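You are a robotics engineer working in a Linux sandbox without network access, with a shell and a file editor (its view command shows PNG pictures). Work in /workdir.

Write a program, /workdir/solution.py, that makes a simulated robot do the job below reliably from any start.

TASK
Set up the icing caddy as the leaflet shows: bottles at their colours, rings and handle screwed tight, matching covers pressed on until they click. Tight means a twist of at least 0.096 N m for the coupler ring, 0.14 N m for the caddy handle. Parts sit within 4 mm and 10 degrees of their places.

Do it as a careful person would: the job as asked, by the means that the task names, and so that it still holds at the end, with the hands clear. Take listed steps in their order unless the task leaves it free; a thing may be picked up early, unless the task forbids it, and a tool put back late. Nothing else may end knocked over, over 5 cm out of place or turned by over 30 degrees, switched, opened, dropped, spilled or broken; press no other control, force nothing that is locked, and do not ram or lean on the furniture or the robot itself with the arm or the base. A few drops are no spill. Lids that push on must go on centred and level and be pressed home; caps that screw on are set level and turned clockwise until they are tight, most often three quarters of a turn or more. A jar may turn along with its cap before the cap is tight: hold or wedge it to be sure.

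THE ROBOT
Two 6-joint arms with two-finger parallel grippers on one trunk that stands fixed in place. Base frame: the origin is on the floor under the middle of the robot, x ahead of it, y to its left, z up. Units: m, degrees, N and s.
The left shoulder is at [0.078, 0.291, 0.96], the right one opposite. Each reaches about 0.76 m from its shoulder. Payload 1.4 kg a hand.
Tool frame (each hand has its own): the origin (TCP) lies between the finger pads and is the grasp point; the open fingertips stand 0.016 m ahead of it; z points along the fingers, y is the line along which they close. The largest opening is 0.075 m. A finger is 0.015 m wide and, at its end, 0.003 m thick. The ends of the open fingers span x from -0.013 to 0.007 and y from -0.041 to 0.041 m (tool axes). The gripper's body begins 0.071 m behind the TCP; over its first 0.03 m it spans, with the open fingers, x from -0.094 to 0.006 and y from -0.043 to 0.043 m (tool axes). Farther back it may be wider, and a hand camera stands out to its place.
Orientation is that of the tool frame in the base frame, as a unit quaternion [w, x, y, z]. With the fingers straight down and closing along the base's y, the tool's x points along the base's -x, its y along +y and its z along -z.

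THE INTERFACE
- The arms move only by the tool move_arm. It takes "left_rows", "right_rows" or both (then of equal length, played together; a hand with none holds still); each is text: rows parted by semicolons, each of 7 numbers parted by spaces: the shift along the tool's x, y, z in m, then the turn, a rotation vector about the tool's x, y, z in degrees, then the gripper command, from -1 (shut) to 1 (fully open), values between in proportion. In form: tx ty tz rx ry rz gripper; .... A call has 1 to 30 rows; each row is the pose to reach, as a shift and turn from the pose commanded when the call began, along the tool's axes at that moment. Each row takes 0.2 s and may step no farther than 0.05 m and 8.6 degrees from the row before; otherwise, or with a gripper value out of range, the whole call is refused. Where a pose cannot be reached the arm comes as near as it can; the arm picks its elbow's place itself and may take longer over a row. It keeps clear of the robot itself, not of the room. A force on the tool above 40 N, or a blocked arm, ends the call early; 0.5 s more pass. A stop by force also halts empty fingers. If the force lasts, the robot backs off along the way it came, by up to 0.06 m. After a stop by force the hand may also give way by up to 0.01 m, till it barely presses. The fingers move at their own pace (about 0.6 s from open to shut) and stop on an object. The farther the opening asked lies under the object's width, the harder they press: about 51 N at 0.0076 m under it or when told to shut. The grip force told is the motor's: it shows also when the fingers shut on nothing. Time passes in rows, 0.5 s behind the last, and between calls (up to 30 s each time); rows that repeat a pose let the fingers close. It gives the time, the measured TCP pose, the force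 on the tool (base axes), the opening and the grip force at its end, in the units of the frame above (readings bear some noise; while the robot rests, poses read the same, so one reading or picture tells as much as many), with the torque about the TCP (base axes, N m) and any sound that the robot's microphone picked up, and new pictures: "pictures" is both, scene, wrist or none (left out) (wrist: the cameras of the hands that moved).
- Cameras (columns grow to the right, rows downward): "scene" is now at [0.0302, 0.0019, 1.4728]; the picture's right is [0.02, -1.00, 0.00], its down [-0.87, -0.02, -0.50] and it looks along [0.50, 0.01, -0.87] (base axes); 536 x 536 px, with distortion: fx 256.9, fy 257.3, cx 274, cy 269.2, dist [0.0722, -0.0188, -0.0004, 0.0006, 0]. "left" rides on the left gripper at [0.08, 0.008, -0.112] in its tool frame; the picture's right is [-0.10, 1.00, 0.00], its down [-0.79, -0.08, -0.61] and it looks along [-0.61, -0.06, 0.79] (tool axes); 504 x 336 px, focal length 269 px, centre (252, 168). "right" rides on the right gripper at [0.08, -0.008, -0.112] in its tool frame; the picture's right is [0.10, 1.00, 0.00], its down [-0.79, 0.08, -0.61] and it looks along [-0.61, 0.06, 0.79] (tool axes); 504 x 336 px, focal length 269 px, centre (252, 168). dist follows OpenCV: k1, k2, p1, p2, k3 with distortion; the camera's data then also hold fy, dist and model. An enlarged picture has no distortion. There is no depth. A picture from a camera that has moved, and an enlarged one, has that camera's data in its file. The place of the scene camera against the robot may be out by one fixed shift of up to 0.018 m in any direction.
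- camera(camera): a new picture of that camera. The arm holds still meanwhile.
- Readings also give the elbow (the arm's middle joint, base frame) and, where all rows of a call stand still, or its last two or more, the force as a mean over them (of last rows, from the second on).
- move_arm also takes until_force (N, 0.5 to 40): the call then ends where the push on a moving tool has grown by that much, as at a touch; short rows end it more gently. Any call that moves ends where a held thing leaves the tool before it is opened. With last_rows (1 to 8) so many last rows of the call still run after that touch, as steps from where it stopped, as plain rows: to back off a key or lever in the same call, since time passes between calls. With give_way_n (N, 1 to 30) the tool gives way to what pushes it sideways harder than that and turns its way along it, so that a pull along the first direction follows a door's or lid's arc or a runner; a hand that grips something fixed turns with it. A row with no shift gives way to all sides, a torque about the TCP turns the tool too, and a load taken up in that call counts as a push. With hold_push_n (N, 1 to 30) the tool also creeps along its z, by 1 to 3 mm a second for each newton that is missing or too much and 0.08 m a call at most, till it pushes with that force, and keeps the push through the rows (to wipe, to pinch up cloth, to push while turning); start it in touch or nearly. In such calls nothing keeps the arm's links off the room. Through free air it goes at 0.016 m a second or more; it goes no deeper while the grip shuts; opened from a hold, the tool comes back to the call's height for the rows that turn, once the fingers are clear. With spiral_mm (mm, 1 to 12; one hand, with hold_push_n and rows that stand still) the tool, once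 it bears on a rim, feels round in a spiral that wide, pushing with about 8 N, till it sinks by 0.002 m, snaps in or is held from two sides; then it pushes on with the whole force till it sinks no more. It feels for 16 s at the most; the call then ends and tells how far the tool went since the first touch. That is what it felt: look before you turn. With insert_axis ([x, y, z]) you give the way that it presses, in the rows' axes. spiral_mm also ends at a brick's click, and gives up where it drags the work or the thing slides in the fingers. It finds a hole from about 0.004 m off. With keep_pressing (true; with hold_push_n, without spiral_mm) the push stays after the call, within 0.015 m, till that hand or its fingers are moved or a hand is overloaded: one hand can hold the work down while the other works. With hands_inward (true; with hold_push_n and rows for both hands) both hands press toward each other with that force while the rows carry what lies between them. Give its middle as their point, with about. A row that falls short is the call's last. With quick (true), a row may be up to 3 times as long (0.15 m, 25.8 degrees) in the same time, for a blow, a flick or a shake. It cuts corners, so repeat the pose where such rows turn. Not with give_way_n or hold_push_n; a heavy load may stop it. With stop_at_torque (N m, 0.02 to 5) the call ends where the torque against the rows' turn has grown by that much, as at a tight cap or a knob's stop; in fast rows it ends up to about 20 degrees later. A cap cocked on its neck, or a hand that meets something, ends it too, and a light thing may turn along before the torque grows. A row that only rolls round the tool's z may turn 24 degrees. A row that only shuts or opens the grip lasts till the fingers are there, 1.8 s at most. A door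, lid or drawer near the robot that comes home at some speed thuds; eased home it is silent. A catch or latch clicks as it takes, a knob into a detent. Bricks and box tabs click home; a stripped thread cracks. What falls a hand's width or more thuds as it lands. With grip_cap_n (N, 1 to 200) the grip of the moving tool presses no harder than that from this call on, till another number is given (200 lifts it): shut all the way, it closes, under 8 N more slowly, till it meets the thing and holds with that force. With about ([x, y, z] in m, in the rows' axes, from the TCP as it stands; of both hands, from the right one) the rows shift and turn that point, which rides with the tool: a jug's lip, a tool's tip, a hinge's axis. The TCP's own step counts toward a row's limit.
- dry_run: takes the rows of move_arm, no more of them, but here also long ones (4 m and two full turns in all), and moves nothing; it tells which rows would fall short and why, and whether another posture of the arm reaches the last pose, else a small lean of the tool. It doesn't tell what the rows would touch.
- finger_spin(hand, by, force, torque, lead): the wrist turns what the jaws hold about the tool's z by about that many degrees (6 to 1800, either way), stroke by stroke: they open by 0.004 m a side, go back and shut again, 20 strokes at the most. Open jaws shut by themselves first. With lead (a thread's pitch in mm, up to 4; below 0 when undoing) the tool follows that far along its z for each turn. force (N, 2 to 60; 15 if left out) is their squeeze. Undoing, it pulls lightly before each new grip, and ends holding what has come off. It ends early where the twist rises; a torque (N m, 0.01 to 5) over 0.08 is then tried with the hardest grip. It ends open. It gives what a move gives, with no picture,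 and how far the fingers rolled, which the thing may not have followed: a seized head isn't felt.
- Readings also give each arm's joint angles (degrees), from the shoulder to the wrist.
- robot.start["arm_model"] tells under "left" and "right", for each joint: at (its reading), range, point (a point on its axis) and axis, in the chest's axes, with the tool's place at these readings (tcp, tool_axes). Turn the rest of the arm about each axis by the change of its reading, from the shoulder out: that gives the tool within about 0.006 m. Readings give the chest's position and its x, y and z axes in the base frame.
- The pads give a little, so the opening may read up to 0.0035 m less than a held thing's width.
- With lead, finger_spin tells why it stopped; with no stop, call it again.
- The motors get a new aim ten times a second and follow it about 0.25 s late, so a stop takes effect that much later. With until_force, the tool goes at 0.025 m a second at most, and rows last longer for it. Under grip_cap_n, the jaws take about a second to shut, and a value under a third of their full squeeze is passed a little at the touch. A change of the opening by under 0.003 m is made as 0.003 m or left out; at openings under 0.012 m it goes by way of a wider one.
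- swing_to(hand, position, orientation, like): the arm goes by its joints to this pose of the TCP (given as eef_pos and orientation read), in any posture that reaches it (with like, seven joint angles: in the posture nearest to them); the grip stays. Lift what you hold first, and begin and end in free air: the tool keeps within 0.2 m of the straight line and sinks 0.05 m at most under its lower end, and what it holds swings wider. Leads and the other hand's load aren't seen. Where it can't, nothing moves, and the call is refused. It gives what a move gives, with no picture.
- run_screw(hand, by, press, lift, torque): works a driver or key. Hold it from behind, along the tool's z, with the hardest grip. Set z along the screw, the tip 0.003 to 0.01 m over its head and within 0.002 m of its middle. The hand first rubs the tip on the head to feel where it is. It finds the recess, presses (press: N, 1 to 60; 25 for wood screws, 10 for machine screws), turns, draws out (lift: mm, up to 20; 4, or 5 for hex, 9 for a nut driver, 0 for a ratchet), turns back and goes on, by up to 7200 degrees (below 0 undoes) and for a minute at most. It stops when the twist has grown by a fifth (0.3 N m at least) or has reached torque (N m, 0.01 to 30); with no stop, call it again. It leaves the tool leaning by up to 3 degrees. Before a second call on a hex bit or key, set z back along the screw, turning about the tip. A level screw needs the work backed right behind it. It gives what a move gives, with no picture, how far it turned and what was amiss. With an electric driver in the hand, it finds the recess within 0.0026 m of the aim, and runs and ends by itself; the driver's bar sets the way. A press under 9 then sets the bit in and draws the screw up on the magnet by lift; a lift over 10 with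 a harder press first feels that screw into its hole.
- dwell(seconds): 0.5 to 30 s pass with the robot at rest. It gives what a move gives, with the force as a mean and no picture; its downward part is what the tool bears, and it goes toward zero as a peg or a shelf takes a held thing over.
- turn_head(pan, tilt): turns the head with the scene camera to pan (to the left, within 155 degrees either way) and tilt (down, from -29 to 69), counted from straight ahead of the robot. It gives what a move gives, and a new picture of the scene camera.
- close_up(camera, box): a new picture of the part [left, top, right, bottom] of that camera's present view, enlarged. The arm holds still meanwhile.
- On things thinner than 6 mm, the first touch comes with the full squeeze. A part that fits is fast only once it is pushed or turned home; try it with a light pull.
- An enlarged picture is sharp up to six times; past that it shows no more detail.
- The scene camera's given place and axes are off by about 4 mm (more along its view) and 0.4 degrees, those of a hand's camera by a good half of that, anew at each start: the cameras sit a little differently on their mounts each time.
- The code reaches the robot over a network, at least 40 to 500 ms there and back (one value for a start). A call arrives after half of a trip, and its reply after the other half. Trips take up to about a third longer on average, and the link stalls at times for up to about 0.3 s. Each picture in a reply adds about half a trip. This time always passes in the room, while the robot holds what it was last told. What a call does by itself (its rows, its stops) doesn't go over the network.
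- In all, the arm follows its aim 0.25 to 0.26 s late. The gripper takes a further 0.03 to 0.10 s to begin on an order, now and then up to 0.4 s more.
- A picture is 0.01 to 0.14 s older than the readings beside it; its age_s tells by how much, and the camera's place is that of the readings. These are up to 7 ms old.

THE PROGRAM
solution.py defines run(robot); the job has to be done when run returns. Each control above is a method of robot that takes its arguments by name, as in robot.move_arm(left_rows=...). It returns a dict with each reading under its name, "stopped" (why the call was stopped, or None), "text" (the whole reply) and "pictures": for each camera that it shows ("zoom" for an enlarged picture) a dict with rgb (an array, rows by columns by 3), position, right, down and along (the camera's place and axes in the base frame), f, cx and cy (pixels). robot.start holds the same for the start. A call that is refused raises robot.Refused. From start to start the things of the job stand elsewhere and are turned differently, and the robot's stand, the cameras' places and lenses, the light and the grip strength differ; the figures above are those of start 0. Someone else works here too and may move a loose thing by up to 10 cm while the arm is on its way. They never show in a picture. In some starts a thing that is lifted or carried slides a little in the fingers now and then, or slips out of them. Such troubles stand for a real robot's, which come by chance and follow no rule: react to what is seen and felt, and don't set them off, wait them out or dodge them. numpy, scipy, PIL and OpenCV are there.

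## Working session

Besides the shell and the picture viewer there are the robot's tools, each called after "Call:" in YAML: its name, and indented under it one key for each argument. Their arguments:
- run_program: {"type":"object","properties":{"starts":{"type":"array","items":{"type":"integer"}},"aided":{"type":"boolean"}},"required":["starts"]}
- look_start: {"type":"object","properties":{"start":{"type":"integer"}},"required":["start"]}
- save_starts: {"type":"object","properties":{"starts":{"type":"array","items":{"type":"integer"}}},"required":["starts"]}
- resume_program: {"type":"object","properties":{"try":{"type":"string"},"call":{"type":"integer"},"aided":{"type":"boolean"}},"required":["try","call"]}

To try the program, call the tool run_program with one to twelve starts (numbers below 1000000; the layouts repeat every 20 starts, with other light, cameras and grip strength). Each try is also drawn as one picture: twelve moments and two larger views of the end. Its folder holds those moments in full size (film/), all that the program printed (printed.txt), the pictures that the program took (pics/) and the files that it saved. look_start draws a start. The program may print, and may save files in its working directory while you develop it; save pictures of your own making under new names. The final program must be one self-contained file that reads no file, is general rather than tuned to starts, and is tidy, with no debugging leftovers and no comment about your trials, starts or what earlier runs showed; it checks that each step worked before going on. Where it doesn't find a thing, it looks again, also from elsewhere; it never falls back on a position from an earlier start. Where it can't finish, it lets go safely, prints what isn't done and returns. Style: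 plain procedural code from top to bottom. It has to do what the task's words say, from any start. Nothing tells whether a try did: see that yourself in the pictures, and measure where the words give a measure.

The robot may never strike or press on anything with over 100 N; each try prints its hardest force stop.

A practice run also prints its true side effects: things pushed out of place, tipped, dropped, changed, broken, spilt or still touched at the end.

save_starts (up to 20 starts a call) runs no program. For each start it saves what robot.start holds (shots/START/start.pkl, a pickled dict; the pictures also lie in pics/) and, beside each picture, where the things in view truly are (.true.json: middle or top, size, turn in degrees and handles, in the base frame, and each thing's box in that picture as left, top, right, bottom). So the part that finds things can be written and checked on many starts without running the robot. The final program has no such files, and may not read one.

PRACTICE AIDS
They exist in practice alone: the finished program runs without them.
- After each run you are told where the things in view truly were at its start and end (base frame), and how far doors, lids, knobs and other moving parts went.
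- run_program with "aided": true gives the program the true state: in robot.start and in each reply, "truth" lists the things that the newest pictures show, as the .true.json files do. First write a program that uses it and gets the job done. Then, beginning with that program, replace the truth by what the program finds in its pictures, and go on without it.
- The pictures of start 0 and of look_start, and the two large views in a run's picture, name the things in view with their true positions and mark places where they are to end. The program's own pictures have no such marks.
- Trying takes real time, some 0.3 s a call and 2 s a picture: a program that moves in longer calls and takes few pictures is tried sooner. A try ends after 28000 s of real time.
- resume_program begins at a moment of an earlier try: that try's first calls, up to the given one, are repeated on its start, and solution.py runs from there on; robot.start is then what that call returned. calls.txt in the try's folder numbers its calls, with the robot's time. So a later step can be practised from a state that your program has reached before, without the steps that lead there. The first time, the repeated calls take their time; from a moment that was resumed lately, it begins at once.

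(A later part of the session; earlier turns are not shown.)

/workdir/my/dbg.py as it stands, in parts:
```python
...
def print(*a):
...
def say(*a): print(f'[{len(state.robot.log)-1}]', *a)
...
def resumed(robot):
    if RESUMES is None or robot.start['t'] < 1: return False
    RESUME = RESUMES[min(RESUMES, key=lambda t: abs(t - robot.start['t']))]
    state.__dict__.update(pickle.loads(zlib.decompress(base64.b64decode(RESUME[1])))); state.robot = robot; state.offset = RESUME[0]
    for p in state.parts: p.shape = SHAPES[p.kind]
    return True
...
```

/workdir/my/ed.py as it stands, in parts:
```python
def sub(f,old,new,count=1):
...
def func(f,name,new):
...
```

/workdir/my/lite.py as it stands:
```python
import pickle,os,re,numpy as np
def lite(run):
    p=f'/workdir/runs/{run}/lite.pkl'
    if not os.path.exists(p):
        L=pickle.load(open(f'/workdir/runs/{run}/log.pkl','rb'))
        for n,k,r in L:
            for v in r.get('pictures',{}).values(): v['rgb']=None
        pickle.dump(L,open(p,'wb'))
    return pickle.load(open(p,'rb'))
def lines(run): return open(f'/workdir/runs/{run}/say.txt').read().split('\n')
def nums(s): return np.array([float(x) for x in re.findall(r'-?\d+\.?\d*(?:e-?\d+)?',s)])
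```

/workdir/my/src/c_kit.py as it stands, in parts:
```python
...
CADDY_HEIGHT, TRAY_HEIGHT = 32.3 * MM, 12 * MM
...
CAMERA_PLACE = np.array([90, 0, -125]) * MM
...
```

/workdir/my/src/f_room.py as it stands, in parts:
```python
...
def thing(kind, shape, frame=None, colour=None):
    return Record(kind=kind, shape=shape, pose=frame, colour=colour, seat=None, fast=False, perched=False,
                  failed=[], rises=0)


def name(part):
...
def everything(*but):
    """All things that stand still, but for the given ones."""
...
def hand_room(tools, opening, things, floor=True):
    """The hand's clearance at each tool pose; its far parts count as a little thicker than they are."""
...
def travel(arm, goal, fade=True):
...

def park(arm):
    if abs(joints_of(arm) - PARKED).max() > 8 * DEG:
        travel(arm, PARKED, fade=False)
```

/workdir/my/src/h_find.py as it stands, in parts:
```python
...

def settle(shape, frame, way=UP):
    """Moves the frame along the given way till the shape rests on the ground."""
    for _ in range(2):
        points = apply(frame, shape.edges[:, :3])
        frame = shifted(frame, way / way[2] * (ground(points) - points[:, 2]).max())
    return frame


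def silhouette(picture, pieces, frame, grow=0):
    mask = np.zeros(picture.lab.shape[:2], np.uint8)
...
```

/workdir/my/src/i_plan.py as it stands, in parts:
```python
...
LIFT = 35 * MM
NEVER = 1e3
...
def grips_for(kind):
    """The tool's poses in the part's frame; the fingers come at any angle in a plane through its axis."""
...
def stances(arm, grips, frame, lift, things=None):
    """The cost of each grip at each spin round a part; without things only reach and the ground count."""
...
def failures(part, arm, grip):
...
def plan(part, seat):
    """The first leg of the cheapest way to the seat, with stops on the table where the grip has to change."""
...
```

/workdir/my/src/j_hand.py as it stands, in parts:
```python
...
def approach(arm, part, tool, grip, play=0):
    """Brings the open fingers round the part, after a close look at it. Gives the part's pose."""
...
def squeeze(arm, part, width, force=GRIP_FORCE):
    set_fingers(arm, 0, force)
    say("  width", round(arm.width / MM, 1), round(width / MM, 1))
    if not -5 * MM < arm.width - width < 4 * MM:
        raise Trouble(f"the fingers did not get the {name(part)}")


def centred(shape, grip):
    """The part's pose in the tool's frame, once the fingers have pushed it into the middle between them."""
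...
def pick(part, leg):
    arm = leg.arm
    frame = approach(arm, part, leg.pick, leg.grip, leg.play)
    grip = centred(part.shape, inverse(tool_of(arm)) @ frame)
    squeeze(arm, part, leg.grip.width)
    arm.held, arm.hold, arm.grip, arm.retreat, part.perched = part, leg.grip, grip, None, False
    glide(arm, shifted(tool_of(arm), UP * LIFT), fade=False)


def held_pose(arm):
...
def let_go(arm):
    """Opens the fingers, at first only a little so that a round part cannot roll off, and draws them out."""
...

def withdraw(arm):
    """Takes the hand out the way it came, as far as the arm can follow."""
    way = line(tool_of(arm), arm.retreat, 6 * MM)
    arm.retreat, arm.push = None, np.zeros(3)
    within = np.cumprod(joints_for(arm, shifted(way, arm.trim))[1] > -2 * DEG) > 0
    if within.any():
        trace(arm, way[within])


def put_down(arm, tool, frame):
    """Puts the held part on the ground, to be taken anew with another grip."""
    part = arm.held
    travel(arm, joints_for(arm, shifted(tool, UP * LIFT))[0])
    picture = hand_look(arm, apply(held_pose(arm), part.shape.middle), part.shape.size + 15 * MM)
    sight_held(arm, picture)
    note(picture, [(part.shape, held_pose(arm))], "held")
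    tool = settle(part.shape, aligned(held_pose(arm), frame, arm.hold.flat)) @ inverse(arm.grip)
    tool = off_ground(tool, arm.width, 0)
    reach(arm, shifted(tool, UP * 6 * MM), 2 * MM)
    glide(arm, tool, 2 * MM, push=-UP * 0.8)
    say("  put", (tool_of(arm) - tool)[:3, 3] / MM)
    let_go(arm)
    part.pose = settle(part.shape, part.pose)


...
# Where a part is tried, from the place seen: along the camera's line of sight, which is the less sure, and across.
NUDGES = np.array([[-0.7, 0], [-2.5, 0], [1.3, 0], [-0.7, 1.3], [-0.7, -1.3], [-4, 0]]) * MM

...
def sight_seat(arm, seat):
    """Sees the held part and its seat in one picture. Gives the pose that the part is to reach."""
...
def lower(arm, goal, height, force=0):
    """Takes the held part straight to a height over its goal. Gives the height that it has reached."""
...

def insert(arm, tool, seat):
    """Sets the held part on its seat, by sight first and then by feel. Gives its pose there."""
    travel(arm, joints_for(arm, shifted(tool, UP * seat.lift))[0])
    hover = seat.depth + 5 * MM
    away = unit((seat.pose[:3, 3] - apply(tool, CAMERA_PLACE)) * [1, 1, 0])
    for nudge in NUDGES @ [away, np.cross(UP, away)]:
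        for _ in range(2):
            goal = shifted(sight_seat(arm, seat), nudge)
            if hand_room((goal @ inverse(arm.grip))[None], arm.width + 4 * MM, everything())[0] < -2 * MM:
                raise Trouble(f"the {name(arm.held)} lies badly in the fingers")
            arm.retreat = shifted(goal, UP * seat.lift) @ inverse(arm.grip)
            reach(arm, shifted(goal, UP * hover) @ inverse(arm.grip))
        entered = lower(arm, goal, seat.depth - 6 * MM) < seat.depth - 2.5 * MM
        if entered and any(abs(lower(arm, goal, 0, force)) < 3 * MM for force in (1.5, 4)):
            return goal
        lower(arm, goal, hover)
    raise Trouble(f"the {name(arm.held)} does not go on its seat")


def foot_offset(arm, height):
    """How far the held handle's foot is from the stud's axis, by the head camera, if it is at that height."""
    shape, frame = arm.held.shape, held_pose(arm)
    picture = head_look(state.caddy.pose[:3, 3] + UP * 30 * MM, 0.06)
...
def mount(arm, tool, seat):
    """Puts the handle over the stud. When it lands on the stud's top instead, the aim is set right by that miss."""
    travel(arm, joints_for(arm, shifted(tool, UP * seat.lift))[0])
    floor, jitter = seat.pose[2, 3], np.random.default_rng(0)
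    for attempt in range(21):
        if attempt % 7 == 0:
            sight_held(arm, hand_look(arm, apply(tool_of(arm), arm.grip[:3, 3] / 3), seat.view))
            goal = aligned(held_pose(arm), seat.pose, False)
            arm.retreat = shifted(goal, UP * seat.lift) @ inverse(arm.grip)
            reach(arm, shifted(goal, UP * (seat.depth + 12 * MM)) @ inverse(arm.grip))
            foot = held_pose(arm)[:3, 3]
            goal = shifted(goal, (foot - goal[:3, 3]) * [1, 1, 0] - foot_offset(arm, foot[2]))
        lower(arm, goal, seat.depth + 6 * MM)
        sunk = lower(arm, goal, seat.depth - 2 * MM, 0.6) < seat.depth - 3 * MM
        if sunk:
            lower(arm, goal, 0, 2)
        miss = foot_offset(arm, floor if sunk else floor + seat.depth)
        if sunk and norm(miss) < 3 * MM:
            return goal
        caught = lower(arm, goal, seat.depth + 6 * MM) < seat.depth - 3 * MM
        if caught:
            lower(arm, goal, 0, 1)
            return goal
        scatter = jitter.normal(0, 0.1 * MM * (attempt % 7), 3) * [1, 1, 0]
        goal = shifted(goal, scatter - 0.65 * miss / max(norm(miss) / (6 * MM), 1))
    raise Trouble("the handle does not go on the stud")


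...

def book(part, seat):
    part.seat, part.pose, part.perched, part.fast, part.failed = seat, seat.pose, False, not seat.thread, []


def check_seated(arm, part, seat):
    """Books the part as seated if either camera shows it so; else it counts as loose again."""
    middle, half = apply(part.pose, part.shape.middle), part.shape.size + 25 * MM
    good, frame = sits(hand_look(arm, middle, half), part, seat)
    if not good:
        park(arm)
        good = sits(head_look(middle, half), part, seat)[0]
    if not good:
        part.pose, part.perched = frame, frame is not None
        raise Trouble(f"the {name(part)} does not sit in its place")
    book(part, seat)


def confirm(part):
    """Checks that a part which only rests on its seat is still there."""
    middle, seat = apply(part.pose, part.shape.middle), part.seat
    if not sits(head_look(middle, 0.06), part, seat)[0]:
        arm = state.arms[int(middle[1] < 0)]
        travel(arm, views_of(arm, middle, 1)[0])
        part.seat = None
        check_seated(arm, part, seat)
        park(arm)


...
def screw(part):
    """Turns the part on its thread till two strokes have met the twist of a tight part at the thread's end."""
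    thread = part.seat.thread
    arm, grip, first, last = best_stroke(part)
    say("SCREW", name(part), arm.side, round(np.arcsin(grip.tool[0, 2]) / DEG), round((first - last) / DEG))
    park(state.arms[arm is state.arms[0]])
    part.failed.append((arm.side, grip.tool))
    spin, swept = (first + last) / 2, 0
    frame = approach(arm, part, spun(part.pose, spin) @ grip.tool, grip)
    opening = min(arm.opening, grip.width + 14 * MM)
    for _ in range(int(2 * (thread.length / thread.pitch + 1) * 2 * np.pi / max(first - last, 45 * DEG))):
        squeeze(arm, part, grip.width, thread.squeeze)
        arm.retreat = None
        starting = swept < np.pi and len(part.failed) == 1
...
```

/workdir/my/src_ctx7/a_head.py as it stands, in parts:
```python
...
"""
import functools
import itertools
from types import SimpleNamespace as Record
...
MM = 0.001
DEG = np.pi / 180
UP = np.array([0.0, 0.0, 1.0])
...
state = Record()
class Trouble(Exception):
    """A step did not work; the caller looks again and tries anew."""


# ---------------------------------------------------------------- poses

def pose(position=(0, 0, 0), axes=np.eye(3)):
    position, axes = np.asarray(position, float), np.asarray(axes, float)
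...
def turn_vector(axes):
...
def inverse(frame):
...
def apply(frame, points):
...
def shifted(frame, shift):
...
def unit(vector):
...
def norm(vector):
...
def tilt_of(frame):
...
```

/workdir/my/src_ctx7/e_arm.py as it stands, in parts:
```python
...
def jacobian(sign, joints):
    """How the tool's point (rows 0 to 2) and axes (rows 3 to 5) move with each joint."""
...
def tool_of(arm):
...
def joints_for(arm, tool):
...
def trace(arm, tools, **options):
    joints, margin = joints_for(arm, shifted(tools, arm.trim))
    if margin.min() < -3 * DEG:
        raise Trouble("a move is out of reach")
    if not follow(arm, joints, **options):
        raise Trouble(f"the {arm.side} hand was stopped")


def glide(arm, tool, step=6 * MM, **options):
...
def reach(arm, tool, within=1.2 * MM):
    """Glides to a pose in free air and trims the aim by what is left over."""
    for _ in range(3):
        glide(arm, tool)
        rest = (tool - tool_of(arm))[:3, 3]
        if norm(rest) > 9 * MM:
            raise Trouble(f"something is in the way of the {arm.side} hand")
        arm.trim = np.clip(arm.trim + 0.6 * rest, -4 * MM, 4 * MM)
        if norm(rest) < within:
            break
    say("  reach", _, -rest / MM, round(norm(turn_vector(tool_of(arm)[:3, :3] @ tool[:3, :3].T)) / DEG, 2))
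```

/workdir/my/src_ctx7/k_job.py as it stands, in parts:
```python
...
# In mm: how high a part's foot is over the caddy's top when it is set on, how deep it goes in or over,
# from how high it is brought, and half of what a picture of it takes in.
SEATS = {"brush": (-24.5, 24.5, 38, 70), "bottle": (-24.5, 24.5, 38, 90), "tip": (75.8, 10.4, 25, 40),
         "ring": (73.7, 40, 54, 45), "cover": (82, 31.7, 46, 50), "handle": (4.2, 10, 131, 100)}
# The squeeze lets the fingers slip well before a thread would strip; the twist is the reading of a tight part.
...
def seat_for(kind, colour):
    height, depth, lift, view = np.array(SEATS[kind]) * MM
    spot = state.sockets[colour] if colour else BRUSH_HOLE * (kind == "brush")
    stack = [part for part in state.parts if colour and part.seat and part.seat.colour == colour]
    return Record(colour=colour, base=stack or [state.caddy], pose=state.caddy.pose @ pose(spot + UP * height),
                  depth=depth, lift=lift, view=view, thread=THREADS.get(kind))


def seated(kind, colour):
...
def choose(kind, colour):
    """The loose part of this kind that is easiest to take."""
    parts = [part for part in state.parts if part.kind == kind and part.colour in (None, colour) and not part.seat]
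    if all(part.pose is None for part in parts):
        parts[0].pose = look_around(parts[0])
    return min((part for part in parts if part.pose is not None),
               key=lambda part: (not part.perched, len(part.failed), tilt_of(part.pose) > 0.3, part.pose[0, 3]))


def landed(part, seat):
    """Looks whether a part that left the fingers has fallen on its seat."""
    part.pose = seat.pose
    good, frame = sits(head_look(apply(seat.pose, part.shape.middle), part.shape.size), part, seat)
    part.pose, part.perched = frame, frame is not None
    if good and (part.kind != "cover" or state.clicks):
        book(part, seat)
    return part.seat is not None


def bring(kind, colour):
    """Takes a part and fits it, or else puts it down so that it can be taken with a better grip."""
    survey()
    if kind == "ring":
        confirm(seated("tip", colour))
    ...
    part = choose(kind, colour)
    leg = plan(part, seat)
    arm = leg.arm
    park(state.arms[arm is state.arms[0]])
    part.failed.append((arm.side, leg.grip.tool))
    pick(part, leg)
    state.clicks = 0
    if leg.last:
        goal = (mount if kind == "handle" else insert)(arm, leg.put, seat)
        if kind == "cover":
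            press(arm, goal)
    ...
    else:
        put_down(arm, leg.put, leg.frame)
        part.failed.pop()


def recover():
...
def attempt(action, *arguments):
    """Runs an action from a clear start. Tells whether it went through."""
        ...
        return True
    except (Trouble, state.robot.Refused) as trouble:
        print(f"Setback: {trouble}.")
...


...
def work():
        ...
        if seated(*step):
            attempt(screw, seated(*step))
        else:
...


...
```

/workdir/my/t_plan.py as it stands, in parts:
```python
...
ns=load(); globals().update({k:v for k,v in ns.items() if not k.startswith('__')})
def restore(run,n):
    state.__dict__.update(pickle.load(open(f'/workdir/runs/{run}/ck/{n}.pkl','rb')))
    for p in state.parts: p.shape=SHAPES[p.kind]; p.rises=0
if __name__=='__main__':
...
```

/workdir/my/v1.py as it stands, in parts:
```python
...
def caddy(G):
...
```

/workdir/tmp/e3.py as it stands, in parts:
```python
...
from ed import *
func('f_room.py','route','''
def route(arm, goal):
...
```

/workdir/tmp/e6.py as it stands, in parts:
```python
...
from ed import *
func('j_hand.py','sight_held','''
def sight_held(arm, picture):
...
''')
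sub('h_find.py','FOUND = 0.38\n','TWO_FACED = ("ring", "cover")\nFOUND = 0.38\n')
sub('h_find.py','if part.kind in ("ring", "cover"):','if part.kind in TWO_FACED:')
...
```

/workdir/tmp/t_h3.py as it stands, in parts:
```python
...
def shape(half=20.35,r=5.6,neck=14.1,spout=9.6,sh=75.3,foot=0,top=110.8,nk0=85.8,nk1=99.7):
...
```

```bash
cd /workdir && cat > tmp/mkfail.py <<'E'
import sys; sys.path.insert(0,'/workdir/my')
from t_plan import *
run,n,kind,colour=sys.argv[1:5]
restore(run,n)
for i,p in enumerate(state.parts):
    if p.kind==kind and p.colour in (None,colour) and not p.seat and p.pose is not None:
        pickle.dump(({k:v for k,v in state.__dict__.items()},p,seat_for(kind,colour)),open(f'/workdir/tmp/fail_{run[4:]}_{kind}_{i}.pkl','wb'))
print('tray',state.tray.pose[:3,3]*1e3,'leaflet',state.leaflet.pose[:3,3]*1e3,np.degrees(turn_vector(state.leaflet.pose[:3,:3])),'table',state.table)
for p in state.parts:
    if not p.seat and p.pose is not None: print(name(p),apply(p.pose,p.shape.middle)*1e3,round(np.degrees(tilt_of(p.pose))),round(np.degrees(np.arctan2(p.pose[1,2],p.pose[0,2]))))
E
rm -f tmp/fail_*; python3 tmp/mkfail.py 030_start1 337 tip green; python3 tmp/mkfail.py 030_start34 359 bottle blue; python3 my/t_why.py tmp/fail_*; ls runs/030_start1/film runs/030_start34/film
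```

```text
tray [495.6  20.8 771.4] leaflet [695.7  13.8 763.3] [-0.1 29.5  0.5] table 0.759360179582186
red cover [ 549.8 -232.2  791.4] 0 -141
yellow cover [ 614.4 -139.6  786.9] 88 -117
green cover [ 549.4 -292.1  791.4] 0 173
blue cover [ 601.4 -208.7  786.8] 90 -123
handle [423.2 318.8 852.4] 0 60
tip [ 310.9 -109.2  778.4] 0 -179
tip [658.6 -33.3 768.9] 108 -13
ring [ 480.7 -112.   780. ] 1 150
ring [ 496.4 -172.   780.1] 1 150
ring [ 479.9 -232.   780. ] 1 140
ring [ 479.4 -292.   780.1] 1 123
tray [492.4 -78.6 769.7] leaflet [703.6 -39.9 761.6] [ 1.  29.4 -3.8] table 0.7576672009620773
blue bottle [277.2 131.3 784.4] 90 179
red cover [ 688.8 -270.2  773.6] 89 -47
yellow cover [ 596.8 -155.2  785.6] 89 125
green cover [ 547.3 -390.3  789.7] 0 -176
blue cover [ 546.7 -236.6  785.6] 89 -28
handle [421.  220.7 850.7] 0 60
tip [ 310.9 -316.4  776.8] 1 146
tip [ 562.2 -334.2  788.8] 1 158
tip [ 390.9 -236.1  788.9] 1 158
tip [ 610.7 -266.5  788.8] 1 166
ring [ 477.7 -330.1  778.4] 2 128
ring [ 477.4 -390.   778.4] 2 136
ring [ 478.1 -270.1  778.4] 2 135
ring [ 478.5 -210.   778.4] 1 147
start1_tip_11 [ 310.9 -109.2  778.4] axis az -179 tilt 0 caddy y 18
    left 296 free 130 0.2 [(22, 'caddy', 22, 'tray', [61, 61, 60, 59, 90, -74]), (22, 'caddy', 22, 'tray', [60, 64, 54, 62, 90, -59])]
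    right 357 free 225 0.1 [(22, 'caddy', 22, 'tray', [55, 51, 93, 57, 113, -46]), (22, 'caddy', 22, 'tray', [52, 44, 101, 48, 106, -51])]
start1_tip_13 [658.6 -33.3 768.9] axis az -13 tilt 108 caddy y 18
    left 0 free 0 1000.0 []
    right 0 free 0 1000.0 []
start34_bottle_3 [277.2 131.3 784.4] axis az 179 tilt 90 caddy y -80
    left 1 free 0 1000.0 [(-84, 'self', -79, 'stand', [73, 29, 133, 42, 118, -107])]
    right 11 free 0 1000.0 [(-41, 'stand', -10, 'self', [73, 50, 77, 52, 89, -107]), (-41, 'stand', -17, 'self', [71, 39, 99, 26, 85, -108])]
runs/030_start1/film:
00_0s.png
01_21s.png
02_92s.png
03_126s.png
04_161s.png
05_238s.png
06_296s.png
07_420s.png
08_528s.png
09_658s.png
10_905s.png
11_1002s.png

runs/030_start34/film:
00_0s.png
01_55s.png
02_94s.png
03_126s.png
04_166s.png
05_212s.png
06_285s.png
07_357s.png
08_457s.png
09_572s.png
10_750s.png
11_927s.png
```

```bash
cd /workdir && python3 my/mont.py tmp/m.png 2 1.0 runs/030_start1/film/00_0s.png runs/030_start1/film/11_1002s.png runs/030_start34/film/00_0s.png runs/030_start34/film/11_927s.png; sed -n '/CHECKPOINT 2[0-9][0-9] tip/,/CHECKPOINT 337/p' runs/030_start1/say.txt | cut -c1-150 | head -70; grep -n "blue bottle" runs/030_start34/say.txt | head -8 | cut -c1-150
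```

```text
=== CHECKPOINT 244 tip red t 664
[248]   caddy 0.79 314 [ 0.03  0.01 -0.  ] 0.04
[253] PLAN tip left 30 6.3 1 [ 60.  72.  37.  42. 104.  27.] [25. 40. 71. 38. 87. -5.]
[258]   part tip 0.76 97 [ 2.35 -3.1   1.78] [ 0.01 -0.07  0.  ]
[261]   reach 2 [-1.69  1.59 -1.24] 0.87
[262]   width 22.9 23.6
Setback: a move is out of reach.
=== CHECKPOINT 262 tip red t 704
[264]   held 0.82 71 1 [ 1.77 -0.1  -2.1 ] [ 0.37  0.27 -0.23]
[265]   reach 0 [-0.53  1.2  -0.86] 0.17
[266]   put [-0.75 -0.01  0.83]
[271]   caddy 0.79 314 [-0.1 -0.  -0. ] 0.0
[276] PLAN tip left -30 6.2 1 [  61.   47.   96.   27.  118. -105.] [ 12.  51.  60.  61.  60. 103.]
[281]   part tip 0.79 98 [-1.78 -1.69  1.06] [-0.11 -0.15  0.  ]
[283]   reach 1 [-0.01 -0.77  0.54] 0.15
[284]   width 22.9 23.6
[290]   held 0.78 82 1 [ 0.54 -0.22 -0.59] [-0.06 -0.35 -0.05]
[290]   seat 0.71 62 [-1.42  0.03 -0.73]
[292]   reach 1 [ 0.38 -0.76  0.72] 0.09
[293]   held 0.79 80 1 [-0.01  0.02  0.02] [-0.01 -0.   -0.  ]
[293]   seat 0.74 60 [-0.59  0.78 -1.28]
[294]   reach 0 [-0.66 -0.27 -0.77] 0.26
[295]   lower 4.4 0 [-0.32  0.86  4.81]
[296]   lower 0.0 1.5 [0.71 2.03 2.33]
[299]   seat 0.69 121 [-2.08  0.31  2.31]
[299]   sits left 0.77 103 [-0.66  0.4   1.45] 0.4
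[299]    TRUTH [([0.517, 0.073, 0.893], -166.0, 0)] believed [513.  60. 898.]
=== CHECKPOINT 299 tip yellow t 812
[303]   caddy 0.79 314 [-0.    0.01 -0.  ] 0.0
[308] PLAN tip right 30 4.3 1 [  9.  23. 127.  -2.  94.   7.] [31. 44. 63. 41. 91.  1.]
[311]   part tip 0.71 95 [ 0.67 -1.09 -1.92] [-0.   -0.05  0.  ]
[313]   reach 1 [-0.1  -0.46  0.24] 0.16
[314]   width 22.9 23.6
[317]   held 0.76 81 1 [ 1.64  0.64 -1.44] [-0.12  0.31  0.01]
[317]   seat 0.65 134 [-0.78  0.03  0.97]
[320]   reach 2 [ 0.15  0.54 -0.91] 0.4
[321]   held 0.77 84 1 [ 0.25 -0.01 -0.29] [ 0.03 -0.17 -0.01]
[321]   seat 0.66 121 [-0.62  1.    0.73]
[322]   reach 0 [0.38 0.38 0.24] 0.28
[323]   lower 4.4 0 [-0.07 -0.95  4.22]
[324]   lower 0.0 1.5 [-0.23 -1.65 -0.38]
[327]   seat 0.72 106 [-0.16 -0.37  0.63]
[327]   sits right 0.76 101 [-0.92 -0.54 -0.04] 0.3
[327]    TRUTH [([0.516, -0.011, 0.893], 97.0, 0)] believed [513. -24. 898.]
=== CHECKPOINT 327 tip green t 881
[332]   caddy 0.79 314 [ 0.01  0.   -0.  ] 0.0
Setback: no grip reaches the tip.
=== CHECKPOINT 337 tip green t 890
5:[15] search blue bottle 0.43 (array([0.33, 0.13, 0.78]), np.float64(91.0))
180:Setback: no grip reaches the blue bottle.
183:Setback: no grip reaches the blue bottle.
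186:Setback: no grip reaches the blue bottle.
189:Setback: no grip reaches the blue bottle.
192:Setback: no grip reaches the blue bottle.
212:Setback: no grip reaches the blue bottle.
215:Setback: no grip reaches the blue bottle.
```

View /workdir/tmp/m.png

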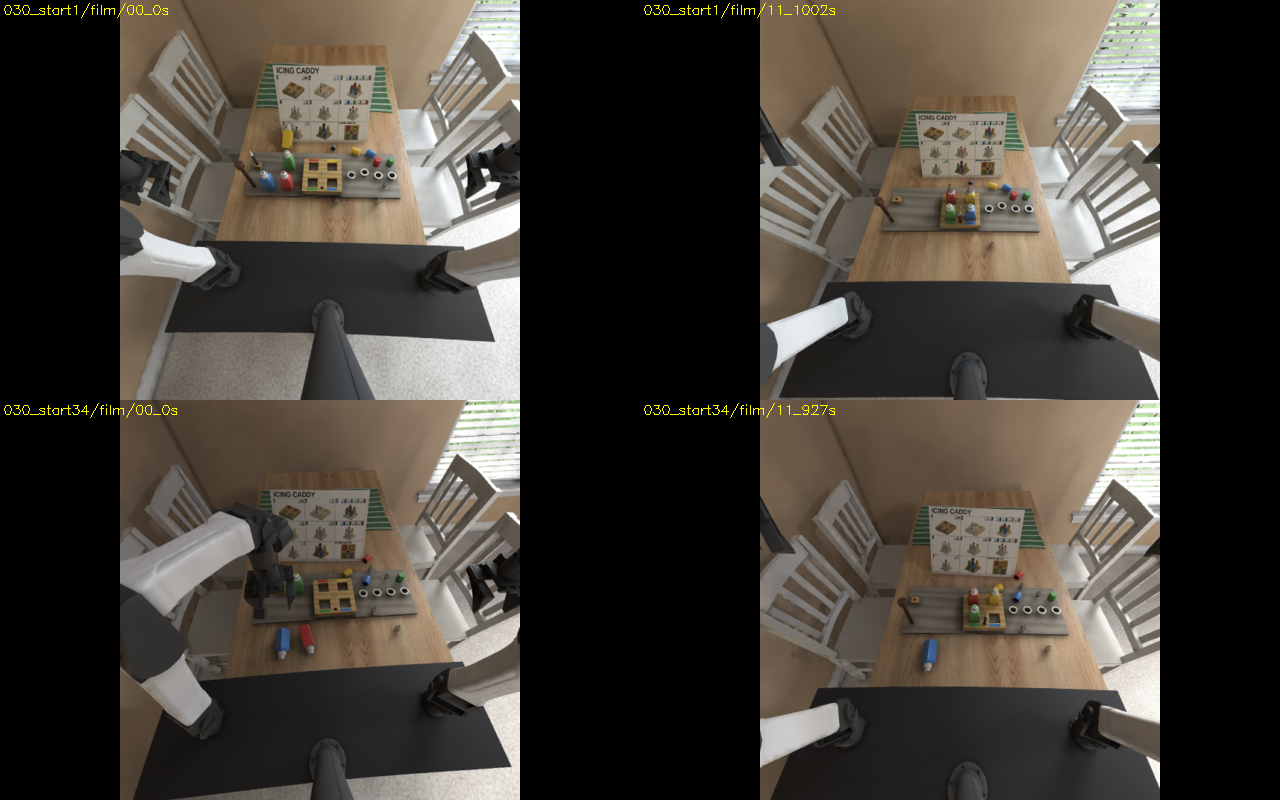

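```bash
cd /workdir && cat > tmp/t_a.py <<'E'
import sys; sys.path.insert(0,'/workdir/my')
from t_plan import *
from lite import lite
L=lite('030_start34'); print([ (t['name'],t['centre'],t['tilt'],t['yaw']) for t in L[0][2]['truth'] if 'bottle' in t['name']])
for n in (72,97,128,153,175,255,294,359):
    restore('030_start34',n); p=[p for p in state.parts if name(p)=='blue bottle'][0]; print(n,p.pose[:3,:3].T.round(2).tolist(),apply(p.pose,p.shape.middle)*1e3)
ns['say']=print
restore('030_start1',337)
for p in state.parts:
    if p.kind=='tip' and not p.seat:
        print(p.pose[:3,3],p.failed,p.perched)
        for c in ('green','blue'):
            try: plan(p,seat_for('tip',c))
            except Trouble as e: print(e)
E
python3 tmp/t_a.py
```

```text
[('red icing bottle', [0.293, 0.047, 0.774], 90, 104.0), ('yellow icing bottle', [0.53, 0.16, 0.821], 0, -90.0), ('green icing bottle', [0.53, 0.08, 0.821], 0, -90.0), ('blue icing bottle', [0.283, 0.14, 0.78], 90, 90.0)]
72 [[0.03, -0.16, -0.99], [-0.05, -0.99, 0.16], [-1.0, 0.04, -0.03]] [279.1 130.6 780.9]
97 [[0.02, -0.43, -0.9], [-0.03, -0.9, 0.43], [-1.0, 0.02, -0.04]] [278.2 131.3 783.6]
128 [[-0.01, -0.68, -0.74], [-0.01, -0.74, 0.68], [-1.0, 0.01, -0.0]] [277.4 131.4 784.1]
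153 [[-0.01, -0.69, -0.72], [-0.0, -0.72, 0.69], [-1.0, 0.01, 0.01]] [277.2 131.3 784.4]
175 [[-0.01, -0.69, -0.72], [-0.0, -0.72, 0.69], [-1.0, 0.01, 0.0]] [277.2 131.3 784.3]
255 [[-0.01, -0.69, -0.73], [-0.0, -0.73, 0.69], [-1.0, 0.01, 0.0]] [277.2 131.3 784.4]
294 [[-0.01, -0.69, -0.72], [-0.0, -0.72, 0.69], [-1.0, 0.01, 0.0]] [277.2 131.3 784.4]
359 [[-0.01, -0.69, -0.73], [-0.0, -0.73, 0.69], [-1.0, 0.01, 0.01]] [277.2 131.3 784.4]
[ 0.3 -0.1  0.8] [('left', array([[-0.9, -0. ,  0.5, -0. ],
       [-0. ,  1. ,  0. ,  0. ],
       [-0.5,  0. , -0.9,  0. ],
       [ 0. ,  0. ,  0. ,  1. ]]))] False
PLAN tip left 50 4.5 1 [ 54.  36. 122. -30.  86.  -4.] [ 30.  12. 123.  -7.  90.   0.]
PLAN tip right 20 4.3 1 [ 36.  22. 129.   9.  82. -23.] [37. 37. 73. 48. 92.  7.]
[ 0.6 -0.   0.8] [] False
no grip reaches the tip
no grip reaches the tip
```

```bash
cd /workdir && cp -r my/src my/src_ctx8
cat > tmp/e1.py <<'E'
import sys; sys.path.insert(0,'/workdir/my')
from ed import *
sub('a_head.py','import functools\n','import contextlib\nimport functools\n')
sub('a_head.py','''    """A step did not work; the caller looks again and tries anew."""
''','''    """A step did not work; the caller looks again and tries anew."""


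class Hindered(Trouble):
    """The hand has met something and stays where it has got to."""
''')
sub('e_arm.py','raise Trouble(f"the {arm.side} hand was stopped")','raise Hindered(f"the {arm.side} hand was stopped")')
sub('e_arm.py','raise Trouble(f"something is in the way','raise Hindered(f"something is in the way')
# ground
func('h_find.py','over','''
def over(fixture, points, inset):
    local = apply(inverse(fixture.pose), points)
    return (abs(local[..., :2]) < fixture.shape.corners.max(0)[:2] - inset).all(-1)
''')
func('h_find.py','ground','''
def ground(points, inset=0):
    """The height of what lies under the points: the table, the tray or the caddy."""
    return state.table + TRAY_HEIGHT * over(state.tray, points, inset) + CADDY_HEIGHT * over(state.caddy, points, inset)
''')
func('h_find.py','settle','''
def settle(shape, frame, way=UP):
    """Moves the frame along the given way till the shape rests on the ground."""
    for _ in range(2):
        points = apply(frame, shape.edges[:, :3])
        under = ground(frame[:3, 3]) if abs(frame[2, 2]) > 0.995 else ground(points, 3 * MM)
        frame = shifted(frame, way / way[2] * (under - points[:, 2]).max())
    return frame
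''')
# hand
sub('j_hand.py','if not -5 * MM < arm.width - width < 4 * MM:','if not -5 < (arm.width - width) / MM < (4 if part.kind == "tip" else 2):')
sub('j_hand.py','''    arm.held, arm.hold, arm.grip, arm.retreat, part.perched = part, leg.grip, grip, None, False
    glide(arm, shifted(tool_of(arm), UP * LIFT), fade=False)
''','''    arm.held, arm.hold, arm.grip, part.perched = part, leg.grip, grip, False
    arm.retreat = shifted(tool_of(arm), UP * LIFT)
    withdraw(arm, fade=False)
''')
sub('j_hand.py','def withdraw(arm):','def withdraw(arm, **options):')
sub('j_hand.py','trace(arm, way[within])','trace(arm, way[within], **options)')
sub('j_hand.py','''    reach(arm, shifted(tool, UP * 6 * MM), 2 * MM)
    glide(arm, tool, 2 * MM, push=-UP * 0.8)
''','''    with contextlib.suppress(Hindered):
        reach(arm, shifted(tool, UP * 6 * MM), 2 * MM)
        glide(arm, tool, 2 * MM, push=-UP * 0.8)
''')
sub('j_hand.py','''NUDGES = np.array([[-0.7, 0], [-2.5, 0], [1.3, 0], [-0.7, 1.3], [-0.7, -1.3], [-4, 0]]) * MM''',
'''NUDGES = np.array([[0, 0], [-1.8, 0], [2, 0], [0, 1.3], [0, -1.3], [-3.3, 0], [3.6, 0]]) * MM''')
func('j_hand.py','insert','''
def insert(arm, tool, seat):
    """Sets the held part on its seat, by sight first and then by feel. Gives its pose there."""
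    away = unit((seat.pose[:3, 3] - apply(tool, CAMERA_PLACE)) * [1, 1, 0])
    # The brush's dark foot cannot be made out in front of its dark hole, so it is looked at a little beyond.
    aside = away * 16 * MM * (arm.held.kind == "brush")
    hover = seat.depth + 5 * MM
    travel(arm, joints_for(arm, shifted(tool, UP * seat.lift + aside))[0])
    for nudge in (seat.play * NUDGES - [0.7 * MM, 0]) @ [away, np.cross(UP, away)]:
        for offset in (aside, 0):
            goal = shifted(sight_seat(arm, seat), nudge)
            if hand_room((goal @ inverse(arm.grip))[None], arm.width + 4 * MM, everything())[0] < -2 * MM:
                raise Trouble(f"the {name(arm.held)} lies badly in the fingers")
            reach(arm, shifted(goal, UP * hover + offset) @ inverse(arm.grip))
        entered = lower(arm, goal, seat.depth - 6 * MM) < seat.depth - 2.5 * MM
        if entered and any(abs(lower(arm, goal, 0, force)) < 3 * MM * seat.play for force in (1.5, 4)):
            return goal
        lower(arm, goal, hover)
        if aside.any():
            lower(arm, shifted(goal, aside), hover)
    raise Trouble(f"the {name(arm.held)} does not go on its seat")
''')
sub('j_hand.py','''            arm.retreat = shifted(goal, UP * seat.lift) @ inverse(arm.grip)
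            reach(arm, shifted(goal, UP * (seat.depth''','''            reach(arm, shifted(goal, UP * (seat.depth''')
func('j_hand.py','press','''
def set_on(arm, tool, seat):
    """Brings the held part on its seat. If that fails, the way back is straight up till the part is clear."""
    try:
        return (mount if arm.held.kind == "handle" else insert)(arm, tool, seat)
    except Trouble:
        if arm.held:
            lowest = apply(held_pose(arm), arm.held.shape.corners)[:, 2].min()
            arm.retreat = shifted(tool_of(arm), UP * max(seat.pose[2, 3] + seat.lift - lowest, 0))
        raise


def wrist_lever(arm, tools):
    """The lever by which a push downward bends the soft wrist."""
    return norm(jacobian(arm.sign, joints_for(arm, tools)[0])[..., 2, 3:])


def press(arm, goal):
    """Presses the held cover harder and harder, till it clicks or the wrist would bend too far."""
    for force in np.arange(8, min(4.3 / wrist_lever(arm, tool_of(arm)), 33), 3):
        if not state.clicks:
            with contextlib.suppress(Hindered):
                lower(arm, goal, 0, force)
    with contextlib.suppress(Hindered):
        lower(arm, goal, 0, 1)


def press_home(part):
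    """Grips a cover that has not clicked anew, with the fingers as steep as may be, and presses again."""
    options = []
    for arm, grip in itertools.product(state.arms, grips_for("cover")):
        costs, tools = (row[0] for row in stances(arm, [grip], part.pose, 5 * MM, everything(part)))
        costs += 60 * wrist_lever(arm, tools) + grip.cost + failures(part, arm, grip) + NEVER * (not grip.fitting)
        options.append((costs.min(), arm, grip, tools[costs.argmin()]))
    cost, arm, grip, tool = min(options, key=lambda option: option[0])
    if cost >= NEVER:
        raise Trouble(f"there is no room to press the {name(part)}")
    say("PRESS", name(part), arm.side, round(np.arcsin(grip.tool[0, 2]) / DEG), wrist_lever(arm, tool))
    park(other_than(arm))
    part.failed.append((arm.side, grip.tool))
    take(arm, part, tool, grip)
    press(arm, held_pose(arm))
    let_go(arm)
    check_seated(arm, part, part.seat)
''')
func('j_hand.py','pick','''
def take(arm, part, tool, grip, play=0):
    frame = approach(arm, part, tool, grip, play)
    lie = centred(part.shape, inverse(tool_of(arm)) @ frame)
    squeeze(arm, part, grip.width)
    arm.held, arm.hold, arm.grip, arm.retreat, part.perched, state.clicks = part, grip, lie, None, False, 0


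def pick(part, leg):
    take(leg.arm, part, leg.pick, leg.grip, leg.play)
    leg.arm.retreat = shifted(tool_of(leg.arm), UP * LIFT)
    withdraw(leg.arm, fade=False)
''')
func('j_hand.py','book','''
def book(part, seat):
    part.failed = part.failed if part.seat else []
    part.seat, part.pose, part.perched = seat, seat.pose, False
    part.fast = state.clicks > 0 if part.kind == "cover" else not seat.thread
''')
sub('j_hand.py','''        part.pose, part.perched = frame, frame is not None
        raise Trouble(f"the {name(part)} does not sit''','''        part.seat, part.pose, part.perched = None, frame, frame is not None
        raise Trouble(f"the {name(part)} does not sit''')
sub('j_hand.py','''        part.seat = None
        check_seated(arm, part, seat)''','''        check_seated(arm, part, seat)''')
sub('j_hand.py','park(state.arms[arm is state.arms[0]])','park(other_than(arm))')
sub('f_room.py','''def park(arm):''','''def other_than(arm):
    return state.arms[arm is state.arms[0]]


def park(arm):''')
sub('f_room.py','failed=[], rises=0)','failed=[], tries=0, rises=0)')
# job
sub('k_job.py','''# from how high it is brought, and half of what a picture of it takes in.
SEATS = {"brush": (-24.5, 24.5, 38, 70), "bottle": (-24.5, 24.5, 38, 90), "tip": (75.8, 10.4, 25, 40),
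         "ring": (73.7, 40, 54, 45), "cover": (82, 31.7, 46, 50), "handle": (4.2, 10, 131, 100)}''',
'''# from how high it is brought, half of what a picture of it takes in, and its play on the seat.
SEATS = {"brush": (-24.5, 24.5, 38, 70, 1.7), "bottle": (-24.5, 24.5, 38, 90, 2.2), "tip": (75.8, 10.4, 25, 40, 1),
         "ring": (73.7, 40, 54, 45, 1), "cover": (82, 31.7, 46, 50, 1), "handle": (4.2, 10, 131, 100, 1)}''')
sub('k_job.py','height, depth, lift, view = np','height, depth, lift, view, play = np')
sub('k_job.py','view=view, thread','view=view, play=play, thread')
sub('j_hand.py','NUDGES = np.array([[0, 0], [-1.8, 0], [2, 0], [0, 1.3], [0, -1.3], [-3.3, 0], [3.6, 0]]) * MM','NUDGES = np.array([[0, 0], [-1.8, 0], [2, 0], [0, 1.3], [0, -1.3], [-3.3, 0], [3.6, 0]])')
sub('j_hand.py','< 3 * MM * seat.play','< 3 * seat.play')
sub('k_job.py','(not part.perched, len(part.failed), tilt','(not part.perched, part.tries, tilt')
sub('k_job.py','if good and (part.kind != "cover" or state.clicks):','if good:')
sub('k_job.py','''    leg = plan(part, seat)
    arm = leg.arm
    park(state.arms[arm is state.arms[0]])
    part.failed.append((arm.side, leg.grip.tool))
    pick(part, leg)
    state.clicks = 0
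    if leg.last:
        goal = (mount if kind == "handle" else insert)(arm, leg.put, seat)
''','''    part.tries += 1
    leg = plan(part, seat)
    arm = leg.arm
    park(other_than(arm))
    part.failed.append((arm.side, leg.grip.tool))
    pick(part, leg)
    if leg.last:
        goal = set_on(arm, leg.put, seat)
''')
sub('k_job.py','''        part.failed.pop()
''','''        part.failed.pop()
        part.tries -= 1
''')
sub('k_job.py','except (Trouble, state.robot.Refused) as trouble:','except (Trouble, state.robot.Refused, ValueError, IndexError) as trouble:')
sub('k_job.py','attempt(screw, seated(*step))','attempt(press_home if step[0] == "cover" else screw, seated(*step))')
E
python3 tmp/e1.py && sed -i 's/for p in state.parts: p.shape=SHAPES\[p.kind\]; p.rises=0/for p in state.parts: p.shape=SHAPES[p.kind]; p.rises=0; p.tries=getattr(p,"tries",0)/' my/t_plan.py && sed -i 's/    for p in state.parts: p.shape = SHAPES\[p.kind\]$/    for p in state.parts: p.shape = SHAPES[p.kind]; p.tries = getattr(p, "tries", 0)/' my/dbg.py && my/build.sh dbg && rm -f tmp/fail_* && (python3 my/t_seq.py 030_start{1,4,5,11,13,16,17,19,26,27} > tmp/seq1.txt 2>&1 &  python3 my/t_seq.py 030_start{29,34} 027_start{0,2,3,8,10,12,15,18} > tmp/seq2.txt 2>&1; wait; cat tmp/seq1.txt tmp/seq2.txt)
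```

```text
undefined experiment in run
2012 solution.py
030_start1 48 br:l30 bo:l100(10),l50 bo:l30 bo:l30 bo:l30 ti:l50 ti:r30 ti:r30 ti:FAIL no grip reaches the tip ri:r40,s135 ri:r30,s120 ri:r30,s210 ri:r20,s210 co:r50 co:r-50 co:r40 co:r-40 ha:l40,s120
030_start4 46 br:l30 bo:l40 bo:l30 bo:l20 bo:l40 ti:l40 ti:l50 ti:r20 ti:FAIL min() iterable argument is empty ri:r30,s120 ri:r30,s150 ri:r20,s210 ri:r20,s210 co:r70 co:r-40 co:r40 co:r180(10),r60 ha:l50,s135
030_start5 48 br:l40 bo:l50 bo:r30 bo:r30 bo:l30 ti:l50 ti:l50 ti:r10 ti:r30 ri:r30,s150 ri:r20,s195 ri:r20,s195 ri:r20,s195 co:r60 co:r-70(9) co:r40 co:r70(8) ha:l60(9),s150
030_start11 69 br:l30 bo:l50 bo:r40 bo:l-90(11),r-40 bo:l30 ti:r30 ti:r20 ti:r30 ti:r-100(14),l70 ri:r30,s120 ri:r30,s135 ri:r20,s210 ri:r20,s195 co:r180(10),r60 co:r-40(15),l60 co:r40 co:r-40 ha:r60,s135
030_start13 53 br:l30 bo:l40 bo:l30 bo:r40 bo:l30 ti:l40 ti:r30 ti:r30 ti:r-110(14),r70(7) ri:r30,s135 ri:r30,s150 ri:r20,s195 ri:r20,s210 co:r40 co:r-60 co:r50 co:r180(10),r60 ha:l50,s135
030_start16 72 br:l30 bo:l40 bo:l-100(10),l50 bo:l-100(10),r-40 bo:l30 ti:l50 ti:r30 ti:r20 ti:r40 ri:r40,s120 ri:r30,s135 ri:r20,s195 ri:r20,s210 co:r50 co:r130(10),l60 co:r-40 co:r40 ha:l-90(10),l60,s135
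030_start17 54 br:l30 bo:l40 bo:l30 bo:l20 bo:l30 ti:l30 ti:r40 ti:r40 ti:l-50(10) ri:l50,s210 ri:l40,s150 ri:l30,s195 ri:r20,s195 co:r70 co:FAIL no grip reaches the yellow cover co:r40 co:r60 ha:l40,s150
030_start19 55 br:l30 bo:l40 bo:l30 bo:l30 bo:l40 ti:l50 ti:r30 ti:r40 ti:r-90(14),l70 ri:r30,s120 ri:r30,s150 ri:r20,s195 ri:r20,s210 co:r180(10),r60 co:r90(10),r60 co:r40 co:r40 ha:l50,s135
030_start26 68 br:l30 bo:l50 bo:l40 bo:l-90(10),r-40 bo:l30 ti:l40 ti:r20 ti:r20 ti:l-110(13),l70 ri:r30,s120 ri:r20,s165 ri:r20,s195 ri:r20,s195 co:r-40 co:r-40 co:r-40 co:r70 ha:r60,s150
030_start27 35 br:l30 bo:l30 bo:l30 bo:r40 bo:l30 ti:l40 ti:r30 ti:r30 ti:r140(15),r70 ri:l50,s150 ri:r30,s135 ri:r30,s195 ri:r20,s195 co:r40 co:r-40 co:r40 co:r40 ha:l-90(10),l60,s135
030_start29 40 br:l30 bo:l40 bo:r40 bo:r40 bo:l30 ti:r30 ti:r40 ti:FAIL min() iterable argument is empty ti:FAIL min() iterable argument is empty ri:r40,s120 ri:r30,s135 ri:r20,s195 ri:r20,s210 co:r90(12),r60 co:r-90(10),r60 co:r60 co:r70(7) ha:l70,s135
030_start34 88 br:l30 bo:l50 bo:l-100(10),l50 bo:l-100(11),r-40 bo:l30 ti:l50 ti:r20 ti:r30 ti:r30 ri:r30,s150 ri:r20,s195 ri:r20,s195 ri:r20,s195 co:r180(13),r60 co:r90(11),r60 co:r40 co:r100(10),r60 ha:r50,s150
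027_start0 62 br:l30 bo:l40 bo:l-100(11),l60 bo:r30 bo:l30 ti:l50 ti:l40 ti:l40 ti:r-60(11) ri:r40,s120 ri:r30,s135 ri:r20,s195 ri:r20,s210 co:r-50(10),l60 co:r70 co:r40 co:r-90(10),r60 ha:l70,s135
027_start2 56 br:l30 bo:l30 bo:l30 bo:l20 bo:l30 ti:l30 ti:l40 ti:r40(9) ti:l-90(14),r70 ri:l30,s210 ri:l30,s150 ri:r30,s195 ri:r20,s195 co:r50 co:r-90(10),r60 co:r90(12),r60 co:r-40 ha:l60,s150
027_start3 80 br:l30 bo:l140(11),r50 bo:l30 bo:l30 bo:l120(10),l60 ti:l40 ti:l50 ti:r20 ti:r110(16),r70(7) ri:r30,s120 ri:r30,s150 ri:r20,s165 ri:r20,s195 co:r50(8) co:r-50 co:r40 co:r180(10),r60 ha:l50,s135
027_start8 60 br:l30 bo:l40 bo:l30 bo:l20 bo:l110(9),l60 ti:l40 ti:l40 ti:r20 ti:r20 ri:r40,s135 ri:r30,s135 ri:r20,s195 ri:r20,s210 co:r-40(10),l40 co:r40 co:r-40 co:r40 ha:l50,s135
027_start10 59 br:l30 bo:l40 bo:r90(10),r50 bo:l-100(11),r-40 bo:l30 ti:l50 ti:r30 ti:r20 ti:r30 ri:r30,s120 ri:r30,s150 ri:r20,s195 ri:r20,s210 co:r70 co:r-40 co:r40 co:r180(10),r60 ha:l60,s135
027_start12 85 br:l30 bo:l120(13),r-40 bo:l30 bo:l20 bo:l30 ti:l50 ti:l40 ti:r30 ti:r120(18),r70(7) ri:r30,s135 ri:r30,s150 ri:r20,s195 ri:r20,s195 co:r90(10),r60 co:r140(16),l60 co:r40 co:r40 ha:l50,s135
Traceback (most recent call last):
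  File "/workdir/my/t_seq.py", line 7, in <module>
    restore(run,min(int(f[:-4]) for f in os.listdir(f'/workdir/runs/{run}/ck'))); out=[]; t=time.time()
                                         ~~~~~~~~~~^^^^^^^^^^^^^^^^^^^^^^^^^^^
FileNotFoundError: [Errno 2] No such file or directory: '/workdir/runs/027_start15/ck'
```

```bash
cd /workdir && ls tmp/fail_*; ls -d runs/0[23]* | tr '\n' ' '; python3 my/t_why.py tmp/fail_1_tip* tmp/fail_17_*; python3 my/t_seq.py 027_start18
```

```text
tmp/fail_17_cover_yellow.pkl
tmp/fail_1_tip_blue.pkl
tmp/fail_29_tip_blue.pkl
tmp/fail_29_tip_green.pkl
tmp/fail_4_tip_blue.pkl
runs/020_start7 runs/021_start7 runs/022_start7 runs/023_start7 runs/024_start7 runs/025_start7 runs/026_start1 runs/026_start10 runs/027_start0 runs/027_start10 runs/027_start12 runs/027_start14 runs/027_start15 runs/027_start18 runs/027_start2 runs/027_start3 runs/027_start6 runs/027_start7 runs/027_start8 runs/027_start9 runs/028_start0 runs/029_start0 runs/030_start1 runs/030_start11 runs/030_start13 runs/030_start16 runs/030_start17 runs/030_start19 runs/030_start26 runs/030_start27 runs/030_start29 runs/030_start34 runs/030_start4 runs/030_start5 1_tip_blue [658.8 -33.3 768.9] axis az -13 tilt 108 caddy y 18
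    left 0 free 0 1000.0 []
    right 0 free 0 1000.0 []
17_cover_yellow [695.5 -36.6 780.2] axis az -89 tilt 88 caddy y 81
    left 0 free 0 1000.0 []
    right 1 free 0 1000.0 [(-9, 'tray', 5, 'blue cover', [27, 75, 46, 8, 112, 14])]
027_start18 39 br:l40 bo:r50 bo:r30 bo:r30 bo:l30 ti:l50 ti:r30 ti:r110(16),r70(7) ti:r140(13),l70 ri:r20,s165 ri:r20,s195 ri:r20,s195 ri:r20,s195 co:r-70(8) co:r-70(10) co:r40 co:r90(10),l60 ha:l60(8),s165
```

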